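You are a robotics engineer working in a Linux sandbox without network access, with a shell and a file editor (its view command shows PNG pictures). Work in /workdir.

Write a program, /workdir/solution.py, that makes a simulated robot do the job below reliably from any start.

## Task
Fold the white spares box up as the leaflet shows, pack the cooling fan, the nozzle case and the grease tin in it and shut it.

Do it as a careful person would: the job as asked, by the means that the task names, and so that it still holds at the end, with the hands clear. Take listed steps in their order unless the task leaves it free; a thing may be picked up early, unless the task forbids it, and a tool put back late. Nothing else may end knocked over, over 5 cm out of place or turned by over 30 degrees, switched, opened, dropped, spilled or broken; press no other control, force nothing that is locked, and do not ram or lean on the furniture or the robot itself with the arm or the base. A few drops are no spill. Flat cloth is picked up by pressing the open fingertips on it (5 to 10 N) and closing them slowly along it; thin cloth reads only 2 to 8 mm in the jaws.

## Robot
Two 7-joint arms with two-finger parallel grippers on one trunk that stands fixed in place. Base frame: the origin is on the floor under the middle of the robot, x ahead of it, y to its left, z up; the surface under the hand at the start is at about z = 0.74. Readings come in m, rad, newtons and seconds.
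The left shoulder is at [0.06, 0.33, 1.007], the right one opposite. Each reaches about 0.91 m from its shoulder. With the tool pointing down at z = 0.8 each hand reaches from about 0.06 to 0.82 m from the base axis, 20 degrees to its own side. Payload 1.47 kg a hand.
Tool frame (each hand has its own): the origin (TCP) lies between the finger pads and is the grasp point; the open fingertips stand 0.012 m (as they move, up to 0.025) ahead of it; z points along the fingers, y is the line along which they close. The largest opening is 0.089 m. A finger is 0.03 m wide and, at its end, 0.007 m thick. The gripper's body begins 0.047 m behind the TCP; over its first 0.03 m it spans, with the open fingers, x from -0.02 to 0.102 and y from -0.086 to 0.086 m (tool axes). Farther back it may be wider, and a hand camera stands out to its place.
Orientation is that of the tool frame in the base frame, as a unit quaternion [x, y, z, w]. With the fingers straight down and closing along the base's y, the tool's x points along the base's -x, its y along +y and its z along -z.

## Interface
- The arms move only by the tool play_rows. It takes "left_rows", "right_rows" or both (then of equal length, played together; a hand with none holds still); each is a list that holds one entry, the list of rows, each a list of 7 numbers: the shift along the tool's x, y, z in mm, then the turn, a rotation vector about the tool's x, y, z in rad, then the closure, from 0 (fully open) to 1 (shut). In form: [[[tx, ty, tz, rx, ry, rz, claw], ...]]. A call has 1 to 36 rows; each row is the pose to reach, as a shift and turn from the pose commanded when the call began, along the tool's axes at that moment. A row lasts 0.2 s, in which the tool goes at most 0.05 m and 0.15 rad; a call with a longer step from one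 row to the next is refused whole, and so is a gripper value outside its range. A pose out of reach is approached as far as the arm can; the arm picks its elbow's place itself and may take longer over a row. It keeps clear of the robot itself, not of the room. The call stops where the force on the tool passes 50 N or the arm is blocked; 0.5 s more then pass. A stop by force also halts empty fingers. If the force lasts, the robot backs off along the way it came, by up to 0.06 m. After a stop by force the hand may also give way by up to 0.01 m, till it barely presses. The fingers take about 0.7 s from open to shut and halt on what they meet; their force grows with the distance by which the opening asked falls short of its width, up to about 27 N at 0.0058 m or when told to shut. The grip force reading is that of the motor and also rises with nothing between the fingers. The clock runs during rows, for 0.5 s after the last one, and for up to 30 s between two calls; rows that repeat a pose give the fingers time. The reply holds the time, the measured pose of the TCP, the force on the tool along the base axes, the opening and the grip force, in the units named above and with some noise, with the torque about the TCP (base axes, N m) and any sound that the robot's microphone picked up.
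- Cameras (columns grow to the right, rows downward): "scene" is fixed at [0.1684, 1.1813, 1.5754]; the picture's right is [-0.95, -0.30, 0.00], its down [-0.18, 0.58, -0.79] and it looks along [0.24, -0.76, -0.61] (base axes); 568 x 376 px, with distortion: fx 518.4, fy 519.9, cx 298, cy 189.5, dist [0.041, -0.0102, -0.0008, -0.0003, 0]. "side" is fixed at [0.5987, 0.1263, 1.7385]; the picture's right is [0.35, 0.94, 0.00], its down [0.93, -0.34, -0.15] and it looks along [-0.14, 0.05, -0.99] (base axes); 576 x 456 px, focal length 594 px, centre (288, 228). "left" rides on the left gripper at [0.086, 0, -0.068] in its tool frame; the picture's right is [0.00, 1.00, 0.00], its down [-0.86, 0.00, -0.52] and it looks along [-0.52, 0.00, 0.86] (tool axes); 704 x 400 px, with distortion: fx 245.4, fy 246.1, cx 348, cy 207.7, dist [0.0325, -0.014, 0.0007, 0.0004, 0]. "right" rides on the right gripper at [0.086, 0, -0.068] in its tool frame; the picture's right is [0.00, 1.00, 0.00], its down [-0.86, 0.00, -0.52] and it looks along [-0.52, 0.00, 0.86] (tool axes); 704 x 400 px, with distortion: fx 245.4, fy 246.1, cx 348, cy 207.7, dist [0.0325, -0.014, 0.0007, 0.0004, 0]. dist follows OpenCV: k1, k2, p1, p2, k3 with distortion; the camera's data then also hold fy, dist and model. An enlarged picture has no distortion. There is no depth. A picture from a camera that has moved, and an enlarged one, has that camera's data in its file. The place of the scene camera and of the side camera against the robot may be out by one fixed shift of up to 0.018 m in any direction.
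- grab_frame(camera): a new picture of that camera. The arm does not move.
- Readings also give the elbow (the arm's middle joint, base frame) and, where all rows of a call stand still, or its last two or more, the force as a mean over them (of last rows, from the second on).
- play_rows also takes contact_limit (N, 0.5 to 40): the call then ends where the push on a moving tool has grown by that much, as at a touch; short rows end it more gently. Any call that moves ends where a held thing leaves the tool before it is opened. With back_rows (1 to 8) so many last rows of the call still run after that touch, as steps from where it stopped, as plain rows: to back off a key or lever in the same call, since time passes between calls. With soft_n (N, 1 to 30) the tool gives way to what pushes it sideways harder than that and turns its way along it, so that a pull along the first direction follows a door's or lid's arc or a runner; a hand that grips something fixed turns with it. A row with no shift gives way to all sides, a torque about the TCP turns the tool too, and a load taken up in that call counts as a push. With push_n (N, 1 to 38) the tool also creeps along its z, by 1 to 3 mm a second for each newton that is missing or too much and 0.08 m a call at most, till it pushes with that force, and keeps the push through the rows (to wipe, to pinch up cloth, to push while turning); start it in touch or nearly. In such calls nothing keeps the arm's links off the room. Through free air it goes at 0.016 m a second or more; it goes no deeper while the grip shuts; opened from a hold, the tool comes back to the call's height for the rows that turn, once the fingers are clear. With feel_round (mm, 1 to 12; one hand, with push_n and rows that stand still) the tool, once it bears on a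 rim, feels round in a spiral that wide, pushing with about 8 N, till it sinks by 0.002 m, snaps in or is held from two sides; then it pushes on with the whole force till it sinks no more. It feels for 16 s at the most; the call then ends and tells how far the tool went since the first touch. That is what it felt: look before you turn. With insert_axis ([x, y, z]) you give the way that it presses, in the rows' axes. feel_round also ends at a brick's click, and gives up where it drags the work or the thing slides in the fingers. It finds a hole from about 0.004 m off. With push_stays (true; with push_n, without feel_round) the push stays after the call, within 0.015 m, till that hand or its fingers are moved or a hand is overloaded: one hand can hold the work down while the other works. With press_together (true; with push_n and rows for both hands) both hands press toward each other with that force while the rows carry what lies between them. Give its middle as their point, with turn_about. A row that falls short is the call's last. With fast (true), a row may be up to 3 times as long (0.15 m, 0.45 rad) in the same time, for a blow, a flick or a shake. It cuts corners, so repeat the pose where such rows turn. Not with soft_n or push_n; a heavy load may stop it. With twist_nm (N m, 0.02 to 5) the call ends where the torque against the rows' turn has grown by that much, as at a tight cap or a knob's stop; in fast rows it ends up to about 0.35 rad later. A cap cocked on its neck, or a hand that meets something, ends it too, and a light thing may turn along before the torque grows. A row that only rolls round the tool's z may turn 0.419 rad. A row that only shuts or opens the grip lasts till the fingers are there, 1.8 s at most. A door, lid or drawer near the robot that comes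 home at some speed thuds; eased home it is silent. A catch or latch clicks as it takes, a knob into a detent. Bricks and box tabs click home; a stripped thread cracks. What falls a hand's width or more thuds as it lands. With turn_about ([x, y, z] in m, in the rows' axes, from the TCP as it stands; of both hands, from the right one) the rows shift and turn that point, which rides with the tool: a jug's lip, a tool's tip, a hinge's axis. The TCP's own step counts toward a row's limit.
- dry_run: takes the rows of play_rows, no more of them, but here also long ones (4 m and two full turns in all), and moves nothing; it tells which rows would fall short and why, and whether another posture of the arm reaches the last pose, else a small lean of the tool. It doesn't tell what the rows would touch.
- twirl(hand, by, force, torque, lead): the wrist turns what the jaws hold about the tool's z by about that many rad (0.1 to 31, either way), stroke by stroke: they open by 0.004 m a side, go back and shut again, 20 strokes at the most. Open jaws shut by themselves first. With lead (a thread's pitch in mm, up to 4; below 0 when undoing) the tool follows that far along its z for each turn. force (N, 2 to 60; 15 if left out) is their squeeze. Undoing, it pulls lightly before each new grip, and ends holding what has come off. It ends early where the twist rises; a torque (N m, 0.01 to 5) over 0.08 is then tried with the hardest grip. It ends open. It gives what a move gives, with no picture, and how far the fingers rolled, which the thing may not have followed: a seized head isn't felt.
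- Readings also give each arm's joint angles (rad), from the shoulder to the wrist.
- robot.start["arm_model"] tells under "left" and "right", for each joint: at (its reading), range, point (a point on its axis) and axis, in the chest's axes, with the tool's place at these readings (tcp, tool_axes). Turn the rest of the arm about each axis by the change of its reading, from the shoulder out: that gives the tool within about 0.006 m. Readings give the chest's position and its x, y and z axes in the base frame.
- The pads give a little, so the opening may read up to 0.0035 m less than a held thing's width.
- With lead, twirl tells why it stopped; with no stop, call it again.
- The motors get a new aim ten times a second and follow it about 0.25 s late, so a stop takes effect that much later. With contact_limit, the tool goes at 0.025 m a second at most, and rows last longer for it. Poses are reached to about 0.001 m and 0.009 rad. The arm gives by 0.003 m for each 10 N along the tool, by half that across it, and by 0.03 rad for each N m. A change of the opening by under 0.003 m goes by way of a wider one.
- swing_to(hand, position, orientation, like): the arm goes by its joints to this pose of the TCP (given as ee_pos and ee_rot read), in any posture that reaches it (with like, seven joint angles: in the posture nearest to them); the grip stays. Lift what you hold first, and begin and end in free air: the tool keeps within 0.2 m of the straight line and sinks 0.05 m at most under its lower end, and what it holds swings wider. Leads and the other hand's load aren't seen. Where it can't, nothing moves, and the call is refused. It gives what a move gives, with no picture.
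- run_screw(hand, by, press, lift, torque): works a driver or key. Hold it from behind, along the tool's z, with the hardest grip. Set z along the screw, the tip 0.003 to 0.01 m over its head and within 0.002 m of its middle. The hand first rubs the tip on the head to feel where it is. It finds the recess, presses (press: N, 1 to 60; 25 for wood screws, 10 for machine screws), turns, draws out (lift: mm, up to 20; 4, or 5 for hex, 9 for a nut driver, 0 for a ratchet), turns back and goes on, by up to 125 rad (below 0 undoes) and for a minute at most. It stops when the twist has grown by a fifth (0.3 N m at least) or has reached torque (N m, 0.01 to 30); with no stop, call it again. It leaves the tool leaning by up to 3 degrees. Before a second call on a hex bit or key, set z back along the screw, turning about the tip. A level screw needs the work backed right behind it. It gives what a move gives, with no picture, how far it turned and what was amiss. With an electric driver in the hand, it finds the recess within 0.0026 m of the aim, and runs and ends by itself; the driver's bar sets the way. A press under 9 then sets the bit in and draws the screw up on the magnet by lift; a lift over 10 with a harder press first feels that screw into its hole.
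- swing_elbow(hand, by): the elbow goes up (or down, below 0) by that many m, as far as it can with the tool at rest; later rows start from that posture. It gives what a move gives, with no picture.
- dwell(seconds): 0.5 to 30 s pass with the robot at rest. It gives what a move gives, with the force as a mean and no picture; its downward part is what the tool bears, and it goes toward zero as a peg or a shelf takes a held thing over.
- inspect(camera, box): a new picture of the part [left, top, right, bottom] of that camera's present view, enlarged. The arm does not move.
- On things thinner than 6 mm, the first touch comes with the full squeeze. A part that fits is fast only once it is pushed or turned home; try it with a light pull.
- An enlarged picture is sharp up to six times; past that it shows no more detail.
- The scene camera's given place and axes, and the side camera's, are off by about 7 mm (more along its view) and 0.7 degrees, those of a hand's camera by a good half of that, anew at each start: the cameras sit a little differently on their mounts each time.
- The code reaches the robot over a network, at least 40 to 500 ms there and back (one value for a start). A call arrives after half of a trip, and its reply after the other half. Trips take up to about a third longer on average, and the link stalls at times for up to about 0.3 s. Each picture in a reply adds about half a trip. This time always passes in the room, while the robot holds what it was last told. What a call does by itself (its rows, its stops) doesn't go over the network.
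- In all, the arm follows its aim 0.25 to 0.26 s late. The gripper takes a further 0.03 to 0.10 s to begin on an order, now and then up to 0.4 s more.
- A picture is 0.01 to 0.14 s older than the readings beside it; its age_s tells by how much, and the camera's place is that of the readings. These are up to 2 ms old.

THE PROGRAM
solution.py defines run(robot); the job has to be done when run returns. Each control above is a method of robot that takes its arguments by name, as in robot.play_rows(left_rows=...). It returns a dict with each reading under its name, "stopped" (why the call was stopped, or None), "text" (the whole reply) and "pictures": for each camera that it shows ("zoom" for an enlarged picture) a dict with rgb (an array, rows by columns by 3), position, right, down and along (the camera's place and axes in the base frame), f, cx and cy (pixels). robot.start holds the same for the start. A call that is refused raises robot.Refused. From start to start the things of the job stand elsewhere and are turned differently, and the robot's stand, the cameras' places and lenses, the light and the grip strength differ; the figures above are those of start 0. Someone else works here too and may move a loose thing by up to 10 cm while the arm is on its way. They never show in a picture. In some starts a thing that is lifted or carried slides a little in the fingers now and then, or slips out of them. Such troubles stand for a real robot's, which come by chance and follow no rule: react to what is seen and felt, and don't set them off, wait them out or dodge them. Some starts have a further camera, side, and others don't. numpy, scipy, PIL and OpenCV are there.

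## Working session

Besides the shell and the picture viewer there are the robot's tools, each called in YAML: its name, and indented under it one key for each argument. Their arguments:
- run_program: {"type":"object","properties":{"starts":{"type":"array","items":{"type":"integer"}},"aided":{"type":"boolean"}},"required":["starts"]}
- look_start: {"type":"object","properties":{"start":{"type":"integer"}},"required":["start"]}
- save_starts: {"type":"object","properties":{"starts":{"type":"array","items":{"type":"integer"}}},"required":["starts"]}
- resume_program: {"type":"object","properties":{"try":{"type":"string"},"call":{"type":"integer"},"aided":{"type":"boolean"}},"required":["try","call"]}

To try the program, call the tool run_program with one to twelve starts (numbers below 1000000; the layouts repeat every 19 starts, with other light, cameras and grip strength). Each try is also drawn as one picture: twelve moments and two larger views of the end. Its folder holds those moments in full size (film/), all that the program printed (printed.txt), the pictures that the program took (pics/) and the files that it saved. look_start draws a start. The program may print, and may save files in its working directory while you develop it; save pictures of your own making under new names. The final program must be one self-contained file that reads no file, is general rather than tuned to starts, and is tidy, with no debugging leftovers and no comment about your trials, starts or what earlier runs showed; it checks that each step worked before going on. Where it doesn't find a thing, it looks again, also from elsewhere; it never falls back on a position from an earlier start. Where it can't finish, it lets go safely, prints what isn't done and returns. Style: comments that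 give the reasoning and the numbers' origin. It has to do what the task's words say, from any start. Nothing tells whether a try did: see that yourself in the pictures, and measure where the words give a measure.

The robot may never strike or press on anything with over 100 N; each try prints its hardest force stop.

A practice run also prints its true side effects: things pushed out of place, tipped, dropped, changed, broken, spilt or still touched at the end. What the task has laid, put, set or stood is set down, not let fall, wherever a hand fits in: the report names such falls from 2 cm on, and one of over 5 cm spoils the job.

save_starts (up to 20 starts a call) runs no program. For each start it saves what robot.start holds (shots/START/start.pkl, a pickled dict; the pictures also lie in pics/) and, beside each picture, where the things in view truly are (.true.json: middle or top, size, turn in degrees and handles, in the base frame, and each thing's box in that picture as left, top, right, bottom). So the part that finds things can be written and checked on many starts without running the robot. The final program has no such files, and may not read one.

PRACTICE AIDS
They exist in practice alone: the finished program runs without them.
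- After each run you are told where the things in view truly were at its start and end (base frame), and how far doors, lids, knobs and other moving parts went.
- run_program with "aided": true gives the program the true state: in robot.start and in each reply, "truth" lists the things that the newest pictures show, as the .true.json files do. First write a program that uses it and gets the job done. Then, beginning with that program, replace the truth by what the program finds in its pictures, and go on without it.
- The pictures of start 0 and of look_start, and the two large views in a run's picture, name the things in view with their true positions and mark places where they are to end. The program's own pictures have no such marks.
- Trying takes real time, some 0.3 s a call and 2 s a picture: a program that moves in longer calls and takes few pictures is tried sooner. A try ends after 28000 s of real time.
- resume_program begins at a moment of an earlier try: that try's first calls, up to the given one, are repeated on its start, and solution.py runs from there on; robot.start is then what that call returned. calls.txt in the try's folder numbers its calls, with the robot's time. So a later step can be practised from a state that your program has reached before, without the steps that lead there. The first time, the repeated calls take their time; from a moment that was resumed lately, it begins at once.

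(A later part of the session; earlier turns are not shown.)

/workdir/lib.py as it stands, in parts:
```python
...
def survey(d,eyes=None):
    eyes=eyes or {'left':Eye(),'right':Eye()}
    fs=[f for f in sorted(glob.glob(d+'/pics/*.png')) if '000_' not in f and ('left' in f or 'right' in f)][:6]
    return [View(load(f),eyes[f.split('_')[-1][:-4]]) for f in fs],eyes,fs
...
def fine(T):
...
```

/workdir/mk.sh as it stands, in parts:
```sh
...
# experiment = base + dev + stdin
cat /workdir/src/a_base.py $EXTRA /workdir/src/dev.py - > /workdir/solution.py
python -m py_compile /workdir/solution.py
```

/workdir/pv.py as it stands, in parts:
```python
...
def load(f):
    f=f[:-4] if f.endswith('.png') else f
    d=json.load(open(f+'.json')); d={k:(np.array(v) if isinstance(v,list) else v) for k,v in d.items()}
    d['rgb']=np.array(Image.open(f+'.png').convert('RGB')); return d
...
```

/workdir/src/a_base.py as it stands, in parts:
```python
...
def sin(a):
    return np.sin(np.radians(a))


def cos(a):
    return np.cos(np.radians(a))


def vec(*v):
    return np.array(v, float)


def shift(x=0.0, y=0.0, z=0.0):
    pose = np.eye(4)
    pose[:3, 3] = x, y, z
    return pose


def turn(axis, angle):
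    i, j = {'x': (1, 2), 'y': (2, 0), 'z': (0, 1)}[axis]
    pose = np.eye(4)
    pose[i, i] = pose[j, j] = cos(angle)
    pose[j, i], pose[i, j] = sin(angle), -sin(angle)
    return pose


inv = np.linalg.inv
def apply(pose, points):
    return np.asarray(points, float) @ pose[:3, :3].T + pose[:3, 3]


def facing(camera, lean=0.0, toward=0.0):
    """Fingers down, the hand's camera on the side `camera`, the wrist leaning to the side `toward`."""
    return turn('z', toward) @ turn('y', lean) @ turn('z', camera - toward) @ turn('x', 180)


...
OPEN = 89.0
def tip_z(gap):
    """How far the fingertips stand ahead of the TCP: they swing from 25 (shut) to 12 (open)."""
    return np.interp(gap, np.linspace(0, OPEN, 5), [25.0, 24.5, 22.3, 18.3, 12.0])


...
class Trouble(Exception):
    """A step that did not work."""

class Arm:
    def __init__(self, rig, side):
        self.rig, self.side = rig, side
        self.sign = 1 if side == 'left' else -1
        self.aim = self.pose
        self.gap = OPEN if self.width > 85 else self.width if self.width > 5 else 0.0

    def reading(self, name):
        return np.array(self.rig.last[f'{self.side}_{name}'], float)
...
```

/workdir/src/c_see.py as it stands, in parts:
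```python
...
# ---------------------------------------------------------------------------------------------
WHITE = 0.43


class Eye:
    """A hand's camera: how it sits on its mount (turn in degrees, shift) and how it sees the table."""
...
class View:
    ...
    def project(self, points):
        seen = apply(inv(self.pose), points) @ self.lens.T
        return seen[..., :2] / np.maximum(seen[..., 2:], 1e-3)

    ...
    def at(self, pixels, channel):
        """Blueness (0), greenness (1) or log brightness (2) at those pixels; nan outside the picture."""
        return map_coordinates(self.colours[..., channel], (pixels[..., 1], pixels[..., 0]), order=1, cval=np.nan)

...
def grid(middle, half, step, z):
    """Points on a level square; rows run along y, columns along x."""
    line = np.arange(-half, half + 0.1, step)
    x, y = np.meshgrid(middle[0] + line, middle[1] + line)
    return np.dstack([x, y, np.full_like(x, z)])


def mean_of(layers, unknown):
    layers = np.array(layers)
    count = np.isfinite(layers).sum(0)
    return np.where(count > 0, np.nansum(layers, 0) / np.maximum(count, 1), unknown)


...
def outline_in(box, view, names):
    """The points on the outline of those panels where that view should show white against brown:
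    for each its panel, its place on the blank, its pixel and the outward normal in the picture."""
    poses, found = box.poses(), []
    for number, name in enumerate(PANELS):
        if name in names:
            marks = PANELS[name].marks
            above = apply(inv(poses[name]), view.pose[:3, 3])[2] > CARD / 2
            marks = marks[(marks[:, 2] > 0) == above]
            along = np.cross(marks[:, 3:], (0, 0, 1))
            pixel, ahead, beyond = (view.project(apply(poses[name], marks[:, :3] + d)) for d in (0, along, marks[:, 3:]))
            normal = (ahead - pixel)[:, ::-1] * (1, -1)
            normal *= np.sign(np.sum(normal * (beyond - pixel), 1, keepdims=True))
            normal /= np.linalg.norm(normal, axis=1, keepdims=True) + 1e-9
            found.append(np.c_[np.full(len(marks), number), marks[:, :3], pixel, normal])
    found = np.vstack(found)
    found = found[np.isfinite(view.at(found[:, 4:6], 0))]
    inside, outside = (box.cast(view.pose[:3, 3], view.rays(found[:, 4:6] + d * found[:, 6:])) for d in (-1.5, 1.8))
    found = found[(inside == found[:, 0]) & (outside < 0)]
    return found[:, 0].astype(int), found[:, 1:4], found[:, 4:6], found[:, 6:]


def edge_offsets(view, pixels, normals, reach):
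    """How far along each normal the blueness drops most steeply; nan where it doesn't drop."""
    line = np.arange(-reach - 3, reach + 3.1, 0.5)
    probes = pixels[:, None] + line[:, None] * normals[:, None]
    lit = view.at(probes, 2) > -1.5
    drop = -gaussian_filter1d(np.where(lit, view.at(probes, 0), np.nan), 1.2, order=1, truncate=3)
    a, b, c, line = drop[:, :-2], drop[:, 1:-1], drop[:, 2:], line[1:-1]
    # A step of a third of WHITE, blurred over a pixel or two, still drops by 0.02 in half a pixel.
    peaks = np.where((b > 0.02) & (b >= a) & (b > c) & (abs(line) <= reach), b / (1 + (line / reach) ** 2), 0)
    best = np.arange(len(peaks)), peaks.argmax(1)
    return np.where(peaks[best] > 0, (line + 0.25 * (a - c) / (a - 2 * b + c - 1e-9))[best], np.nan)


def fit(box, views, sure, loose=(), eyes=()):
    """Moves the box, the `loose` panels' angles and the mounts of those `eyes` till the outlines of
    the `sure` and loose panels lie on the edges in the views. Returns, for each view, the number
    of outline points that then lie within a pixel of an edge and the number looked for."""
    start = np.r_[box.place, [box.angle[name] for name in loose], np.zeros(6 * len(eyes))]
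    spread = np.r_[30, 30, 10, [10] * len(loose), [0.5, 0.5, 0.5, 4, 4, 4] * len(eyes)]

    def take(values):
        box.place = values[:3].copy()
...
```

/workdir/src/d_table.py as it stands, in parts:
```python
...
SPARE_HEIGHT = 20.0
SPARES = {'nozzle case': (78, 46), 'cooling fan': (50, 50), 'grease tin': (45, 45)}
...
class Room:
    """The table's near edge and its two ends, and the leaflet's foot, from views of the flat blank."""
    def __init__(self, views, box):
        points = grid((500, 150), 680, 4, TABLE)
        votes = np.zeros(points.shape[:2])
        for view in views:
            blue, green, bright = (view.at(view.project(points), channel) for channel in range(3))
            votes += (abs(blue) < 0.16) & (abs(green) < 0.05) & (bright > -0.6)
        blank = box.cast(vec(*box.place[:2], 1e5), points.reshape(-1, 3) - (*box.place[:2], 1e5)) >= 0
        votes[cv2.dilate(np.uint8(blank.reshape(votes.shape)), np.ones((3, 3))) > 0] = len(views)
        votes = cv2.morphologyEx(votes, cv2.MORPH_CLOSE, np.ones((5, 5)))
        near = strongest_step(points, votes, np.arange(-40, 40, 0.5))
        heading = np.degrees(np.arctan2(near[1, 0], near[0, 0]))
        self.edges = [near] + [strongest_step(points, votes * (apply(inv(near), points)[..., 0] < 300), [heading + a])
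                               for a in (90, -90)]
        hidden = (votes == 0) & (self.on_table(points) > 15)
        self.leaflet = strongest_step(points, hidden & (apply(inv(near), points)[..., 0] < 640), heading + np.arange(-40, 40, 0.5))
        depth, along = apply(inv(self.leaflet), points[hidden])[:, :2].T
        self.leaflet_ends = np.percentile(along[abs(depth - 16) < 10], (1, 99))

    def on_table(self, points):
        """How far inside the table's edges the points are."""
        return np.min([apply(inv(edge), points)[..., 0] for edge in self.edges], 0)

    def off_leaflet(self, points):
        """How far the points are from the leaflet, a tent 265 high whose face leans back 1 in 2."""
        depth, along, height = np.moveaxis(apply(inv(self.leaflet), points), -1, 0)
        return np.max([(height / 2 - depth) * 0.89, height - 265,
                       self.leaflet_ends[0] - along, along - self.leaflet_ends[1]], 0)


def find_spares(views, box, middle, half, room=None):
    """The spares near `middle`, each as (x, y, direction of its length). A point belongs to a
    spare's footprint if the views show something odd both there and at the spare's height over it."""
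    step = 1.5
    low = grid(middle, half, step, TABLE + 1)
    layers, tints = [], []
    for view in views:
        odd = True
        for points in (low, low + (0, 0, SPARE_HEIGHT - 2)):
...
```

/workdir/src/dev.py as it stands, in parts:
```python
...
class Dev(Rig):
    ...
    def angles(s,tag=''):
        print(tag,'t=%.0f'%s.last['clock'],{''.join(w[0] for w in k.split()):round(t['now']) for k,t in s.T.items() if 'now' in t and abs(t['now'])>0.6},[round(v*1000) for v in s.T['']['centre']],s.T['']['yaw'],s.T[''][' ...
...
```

```bash
cd /workdir; git init -q 2>/dev/null; rm -f src/b_fold.py src/c_lid.py src/dev.py
python - <<'E'
s=open('src/d_table.py').read()
s=s.replace('''        self.leaflet_ends = np.percentile(along[abs(depth - 16) < 10], (1, 99))
''','''        along = np.sort(along[abs(depth - 16) < 10])
        self.leaflet_ends = max(np.split(along, np.flatnonzero(np.diff(along) > 12) + 1), key=len)[[0, -1]]
''')
a=s.index("def find_spares")
s=s[:a]+'''def find_spares(views, room, middle, half):
    """The spares near `middle`, each as (x, y, direction of its length). A point belongs to a
    spare's footprint if the views show the spare's colour both there and near its height over it.
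    Only the tin's lid is blue: its body mirrors the table."""
    step = 1.5
    low = grid(middle, half, step, TABLE + 2)
    layers = []
    for view in views:
        tints = []
        for points in (low, low + (0, 0, SPARE_HEIGHT - 4)):
            pixels = view.project(points)
            blue, green, bright = (view.at(pixels, channel) for channel in range(3))
            orange, azure = green < 0.3 * blue - 0.1, blue > 0.75
            tints.append(np.array([orange, (bright < -0.85) & (blue > -0.05) & ~orange & ~azure, azure]))
        tints[0][2] = True
        clear_of_fingers = pixels[..., 1] < view.lens[1, 2] + 0.17 * view.lens[1, 1]
        layers.append(np.where(np.isfinite(blue) & clear_of_fingers, tints[0] & tints[1], np.nan))
    masks = (mean_of(layers, 0) > 0.45) & (room.on_table(low) > 0) & (room.off_leaflet(low) > 0)
    found = {}
    for (name, size), mask in zip(SPARES.items(), masks):
        mask = cv2.morphologyEx(np.uint8(mask), cv2.MORPH_CLOSE, np.ones((5, 5)))
        best = 8  # a blob whose sides are further out than this is something else, or partly hidden
        for contour in cv2.findContours(mask, cv2.RETR_EXTERNAL, cv2.CHAIN_APPROX_NONE)[0]:
            if len(contour) < 60:
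                continue
            blob = cv2.drawContours(np.zeros_like(mask), [contour], -1, 1, -1)
            blob = cv2.morphologyEx(blob, cv2.MORPH_OPEN, cv2.getStructuringElement(cv2.MORPH_ELLIPSE, (5, 5))) > 0
            if blob.any():
                centre, sides, angle = cv2.minAreaRect(np.float32(low[blob][:, :2]))
                error = np.abs(np.sort(sides)[::-1] + step - size).max()
                if error < best:
                    best, found[name] = error, vec(*centre, angle + 90 * (sides[1] > sides[0]))
    return found


def off_spares(spares, points):
    """How far the points are from the nearest of those spares."""
    distance = np.full(points.shape[:-1], 1000.0)
    for name, (x, y, angle) in spares.items():
        local = apply(inv(shift(x, y, TABLE) @ turn('z', angle)), points)
        outside = np.maximum(abs(local) - (SPARES[name][0] / 2, SPARES[name][1] / 2, SPARE_HEIGHT), 0)
        distance = np.minimum(distance, np.linalg.norm(outside, axis=-1))
    return distance
'''
open('src/d_table.py','w').write(s)

s=open('src/c_see.py').read()
a=s.index("def fit(")
s=s[:a]+'''def fit(box, views, slack, eyes=()):
    """Moves the box, the panels in `slack` (name: likely error of its angle) and the mounts of those
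    `eyes` till the outline lies on the edges in the views. Returns, for each view, how many outline
    points then lie within a pixel of an edge, and how many were in sight."""
    count = 3 + len(slack)
    start = np.r_[box.place, [box.angle[name] for name in slack], np.zeros(6 * len(eyes))]
    spread = np.r_[10, 10, 4, list(slack.values()), [0.5, 0.5, 0.5, 4, 4, 4] * len(eyes)]

    def misses(values):
        box.place = values[:3].copy()
        box.angle.update(zip(slack, values[3:]))
        for eye, mount in zip(eyes, values[count:].reshape(-1, 6)):
            eye.mount = mount.copy()
        poses = np.array(list(box.poses().values()))
        return [np.sum((view.project(np.einsum('nij,nj->ni', poses[panel, :3], marks)) - edge) * normal, 1)
                for view, (panel, marks, edge, normal, _) in zip(views, matches)]

    values = np.concatenate([start[:count], *(eye.mount for eye in eyes)])
    for reach in (9, 6, 3, 2):
        matches = []
        for view in views:
            panel, marks, pixels, normals = outline_in(box, view, PANELS)
            offset = edge_offsets(view, pixels, normals, reach)
            ok = np.isfinite(offset)
            matches.append((panel[ok], np.c_[marks, np.ones(len(ok))][ok],
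                            (pixels + offset[:, None] * normals)[ok], normals[ok], len(ok)))
        # Neighbouring outline points err together, so each counts for a third against the expectations.
        values = least_squares(lambda v: np.concatenate([*misses(v), 3 * (v - start) / spread]), values, x_scale=spread,
                               loss='soft_l1' if reach > 5 else 'cauchy', f_scale=reach / 4, xtol=1e-4, ftol=1e-4).x
    return [(int(np.sum(abs(miss) < 1)), match[-1]) for miss, match in zip(misses(values), matches)]


def sweep(box, view, name, angles):
    """Sets that panel to the angle at which the view shows most of its outline, and its children's."""
    family = [name]
    for other, panel in PANELS.items():
        if panel.parent in family:
            family.append(other)
    scores = []
    for box.angle[name] in angles:
        offset = edge_offsets(view, *outline_in(box, view, family)[2:], 2.5)
        scores.append(np.sum(np.where(np.isfinite(offset), 1 - (offset / 3) ** 2, -0.3)))
    box.angle[name] = float(angles[int(np.argmax(scores))])
'''
s=s.replace('''    found = found[np.isfinite(view.at(found[:, 4:6], 0))]
''','''    found = found[view.at(found[:, 4:6], 2) > DARK]
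''').replace("lit = view.at(probes, 2) > -1.5","lit = view.at(probes, 2) > DARK").replace("WHITE = 0.43\n","WHITE = 0.43\nDARK = -1.6  # log brightness against the lit table below which a pixel is a finger, not a shadow\n")
open('src/c_see.py','w').write(s)

s=open('src/a_base.py').read()
a=s.index("class Arm:")
s=s[:a]+'''def hand_points(gap):
    """Corners of the hand in the tool frame: first the four of the fingertips, then the knuckles,
    the camera and the wrist."""
    return np.array([(x, y * (gap / 2 + 7), tip_z(gap)) for x in (-15, 15) for y in (-1, 1)]
                    + [(x, y * (gap * 0.4 + 51), -50) for x in (-20, 20) for y in (-1, 1)]
                    + [(110, y, -68) for y in (-25, 25)]
                    + [(60 * cos(a), 60 * sin(a), z) for a in range(0, 360, 90) for z in (-120, -250)])


class Arm:
    def __init__(self, rig, side):
        self.rig, self.side = rig, side
        self.sign = 1 if side == 'left' else -1
        self.shoulder = vec(60, 330 * self.sign, 1007)
        self.aim, self.gap = self.pose, OPEN
        self.eye = Eye()

    def reading(self, name):
        return np.array(self.rig.last[f'{self.side}_{name}'], float)

    @property
    def pose(self):
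        pose = shift(*self.reading('ee_pos') * 1000)
        pose[:3, :3] = Rotation.from_quat(self.reading('ee_rot')).as_matrix()
        return pose

    @property
    def force(self):
        return self.reading('ft_force')

    @property
    def width(self):
        return float(self.reading('grip_width')) * 1000

    def to_spare(self, position, attitude):
        """How far those poses are from the arm's full stretch (mm) and from the wrist's stop (degrees).
        By the arm's model the wrist's bend lies 247 behind the TCP and 76 toward the shoulder, and
        upper arm and forearm make 649. The last joint, good for 175 either way, is at 0 with the
        camera pointing away from the shoulder."""
        back = self.shoulder - (position - 247 * attitude[:3, 2])
        along = back @ attitude[:3, 2]
        across = np.sqrt(np.sum(back ** 2, -1) - along ** 2)
        roll = np.degrees(np.arctan2(back @ attitude[:3, 1], -back @ attitude[:3, 0]))
        return 649 - np.hypot(along, across - 76), 175 - abs(roll)

    def steps(self, way, speed):
        """Cuts a way (poses, or pairs of pose and finger gap) into rows of 0.2 s; speed in mm/s."""
        out, here, gap = [], self.aim, self.gap
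        for item in way:
            goal, new_gap = item if isinstance(item, tuple) else (item, gap)
            move = inv(here) @ goal
            spin = Rotation.from_matrix(move[:3, :3]).as_rotvec()
            angle = np.linalg.norm(spin)
            n = int(np.ceil(max(1, np.linalg.norm(move[:3, 3]) / (0.2 * speed) - 1e-6, angle / 0.13)))
            for k in np.arange(1, n + 1) / n:
                part = shift(*move[:3, 3] * k)
                part[:3, :3] = Rotation.from_rotvec(spin * k).as_matrix()
                out.append((here @ part, gap + (new_gap - gap) * k))
            here, gap = goal, new_gap
        return out

    def rows(self, steps):
        """Those steps as rows from the present aim, which then moves on to their end."""
        rows = []
        for pose, gap in steps:
            move = inv(self.aim) @ pose
            spin = Rotation.from_matrix(move[:3, :3]).as_rotvec()
            rows.append([float(v) for v in (*move[:3, 3], *spin, np.clip(1 - gap / OPEN, 0, 1))])
        self.aim, self.gap = steps[-1]
        return {f'{self.side}_rows': [rows]}

    def follow(self, way, speed=200.0, rest=0, loaded=False, push=None, **options):
        """Plays a way, then `rest` rows at its end. Rows count from the commanded pose, which in free
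        air is the measured one; `loaded` carries on from the last aim, so that a preload stays. `push`
        is a force (base frame) that the tool keeps up meanwhile. Returns whether it ended at a touch."""
        if not loaded:
            self.aim = self.pose
        steps = self.steps(way, speed)
        steps += steps[-1:] * rest
        for first in range(0, len(steps), 36):
            if push is not None:
                size = float(np.linalg.norm(push))
                options.update(push_n=size, insert_axis=[float(v) for v in self.aim[:3, :3].T @ push / size])
            stopped = self.rig.call('play_rows', **self.rows(steps[first:first + 36]), **options)['stopped']
            if stopped:
                self.aim = self.pose
                if 'contact_limit' in options:
                    return True
                raise Trouble(f'the {self.side} hand was {stopped}')
        return False

    def go(self, pose, gap=None, **options):
        return self.follow([(pose, self.gap if gap is None else gap)], **options)

    def rise(self, height, speed=100.0):
        """Straight up, till the TCP is at least that high over the table."""
        self.go(shift(z=max(0.0, TABLE + height - self.pose[2, 3])) @ self.pose, speed=speed)

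    def travel(self, pose, gap=None, over=110.0):
        """To that pose by way of a height that clears the box's walls."""
        start, gap = self.pose, self.gap if gap is None else gap
        up, across = (shift(z=max(0.0, TABLE + over - p[2, 3])) @ p for p in (start, pose))
        self.follow([up, (across, gap), pose])
        if np.linalg.norm(self.pose[:3, 3] - pose[:3, 3]) > 8:
            raise Trouble(f'the {self.side} hand did not get to {np.round(pose[:3, 3])}')

    def swing(self, pose):
        """By the joints to a pose high over the table, into the plain posture with the elbow up."""
        out = pose[:3, 3] - self.shoulder
        bearing = -self.sign * np.arctan2(out[1], out[0])
        roll = (bearing + self.sign * np.arctan2(pose[1, 0], pose[0, 0]) + np.pi) % (2 * np.pi) - np.pi
        self.rig.call('swing_to', hand=self.side, position=[float(v) for v in pose[:3, 3] / 1000],
                      orientation=[float(v) for v in Rotation.from_matrix(pose[:3, :3]).as_quat()],
                      like=[float(bearing), -0.4, 0.0, 2.1, 0.0, 1.5, float(roll)])
        self.aim = self.pose

    def view(self):
        return View(self.rig.call('grab_frame', camera=self.side)['pictures'][self.side], self.eye)


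class Rig:
    def __init__(self, robot):
        self.robot, self.last = robot, robot.start
        self.left, self.right = Arm(self, 'left'), Arm(self, 'right')
        self.clicks = 0

    def call(self, name, **arguments):
        try:
            reply = getattr(self.robot, name)(**arguments)
        except self.robot.Refused as why:
            raise Trouble(f'{name} was refused: {why}') from why
        dev_call(self, name, arguments, reply)  #D
        if 'left_ee_pos' in reply:
            self.last = reply
        self.clicks += sum(line.count('click') for line in reply['text'].splitlines() if line.startswith('heard'))
        return reply
'''
open('src/a_base.py','w').write(s)
E
cat > t8.py <<'E'
from lib import *
class A: pass
for s in range(6):
    d=f'runs/045_start{s}'
    V,eyes,fs=survey(d); T=json.load(open(d+'/truth.json')); E=list(eyes.values())
    box=Box(fine(T)+[3,3,1]); q=fit(box,V,{},eyes=E); R=Room(V,box); print(s,box.place-fine(T),[round(a/b,2) for a,b in q],R.leaflet_ends)
    def show(F):
        return ' '.join('%s %s'%(n[0],np.r_[F[n][:2]-np.array(T[n]['centre'][:2])*1000,((F[n][2]-T[n]['yaw']+45)%90-45)*(n[0]!='g')]) if n in F else n[0]+' --' for n in SPARES)
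    print('  all',show(find_spares(V,R,(500,-50),380)),'| 4:',show(find_spares(V[4:5],R,(500,-50),380)))
a=A(); a.shoulder=vec(60,-330,1007)
for x,y,c in ((330,-50,180),(450,-150,-90),(500,0,0),(785,-330,0)): print(Arm.to_spare(a,vec(x,y,765),facing(c)))
E
python t8.py
```

```text
0 [ 1.6  0.1 -0.3] [0.94, 0.98, 0.97, 0.94, 0.88, 0.95] [ 20.9 441.2]
  all n [-0.3  0.9  0.6] c [0.4 0.1 0.1] g [-0.5 -0.2 -0. ] | 4: n [-0.6  1.4 -0.1] c [ 0.6  3.5 -2.1] g [-0.5 -0.2 -0. ]
1 [-1.3 -0.1  0.2] [0.96, 0.96, 0.91, 0.96, 0.91, 0.92] [-227.3  196.9]
  all n [-1.1 -0.3 -0.3] c [ 1.5 -0.4 -2.6] g [-0.  -1.2  0. ] | 4: n [-1.5 -0.2 -0.1] c [ 1.6 -0.8  2.2] g [-0.5 -1.8 -0. ]
2 [ 1.2 -0.1 -0.1] [0.94, 0.95, 0.91, 0.95, 0.92, 0.92] [151.7 576. ]
  all n [ 0.8 -0.  -0.4] c [-0.8 -0.9 -0. ] g [ 1.1  0.5 -0. ] | 4: n -- c -- g [ 2.1 -0.4  0. ]
3 [ 0.5 -0.4 -0.1] [0.94, 0.99, 0.97, 0.94, 0.99, 0.99] [ 18.2 434.8]
  all n [-0.1 -0.7  0.3] c [ 2.4 -3.8 -0.3] g [-0.5 -0.2 -0. ] | 4: n [ 0.1 -0.6  0.3] c [ 0.5 -2.8  2.3] g [-0.5 -0.2 -0. ]
4 [-0.9  0.9  0.2] [0.99, 0.93, 0.87, 0.92, 0.9, 0.93] [-154.2  266.3]
  all n [-0.4 -0.3  0. ] c [-1.4 -1.4 -2.7] g [ 0.2  1.5 -0. ] | 4: n [-0.1 -0.3  0.3] c [-1.1 -1.3  2.3] g [-0.8  0.6 -0. ]
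5 [-0.3 -0.4  0.2] [0.92, 0.98, 0.94, 0.92, 0.97, 0.95] [-59.3 361.7]
  all n [ 0.9 -0.4  0.6] c [-0.5 -3.8  0.3] g [ 1.3 -0.3 -0. ] | 4: n [ 0.9 -0.4  0.6] c [-0.2 -2.1 -0.9] g [ 0.5 -1.  -0. ]
(np.float64(335.9870562259146), np.float64(41.04162667600997))
(np.float64(295.4300126545525), np.float64(60.22485943116807))
(np.float64(174.97362942553502), np.float64(138.13010235415598))
(np.float64(-0.019260114828966834), np.float64(175.0))
```

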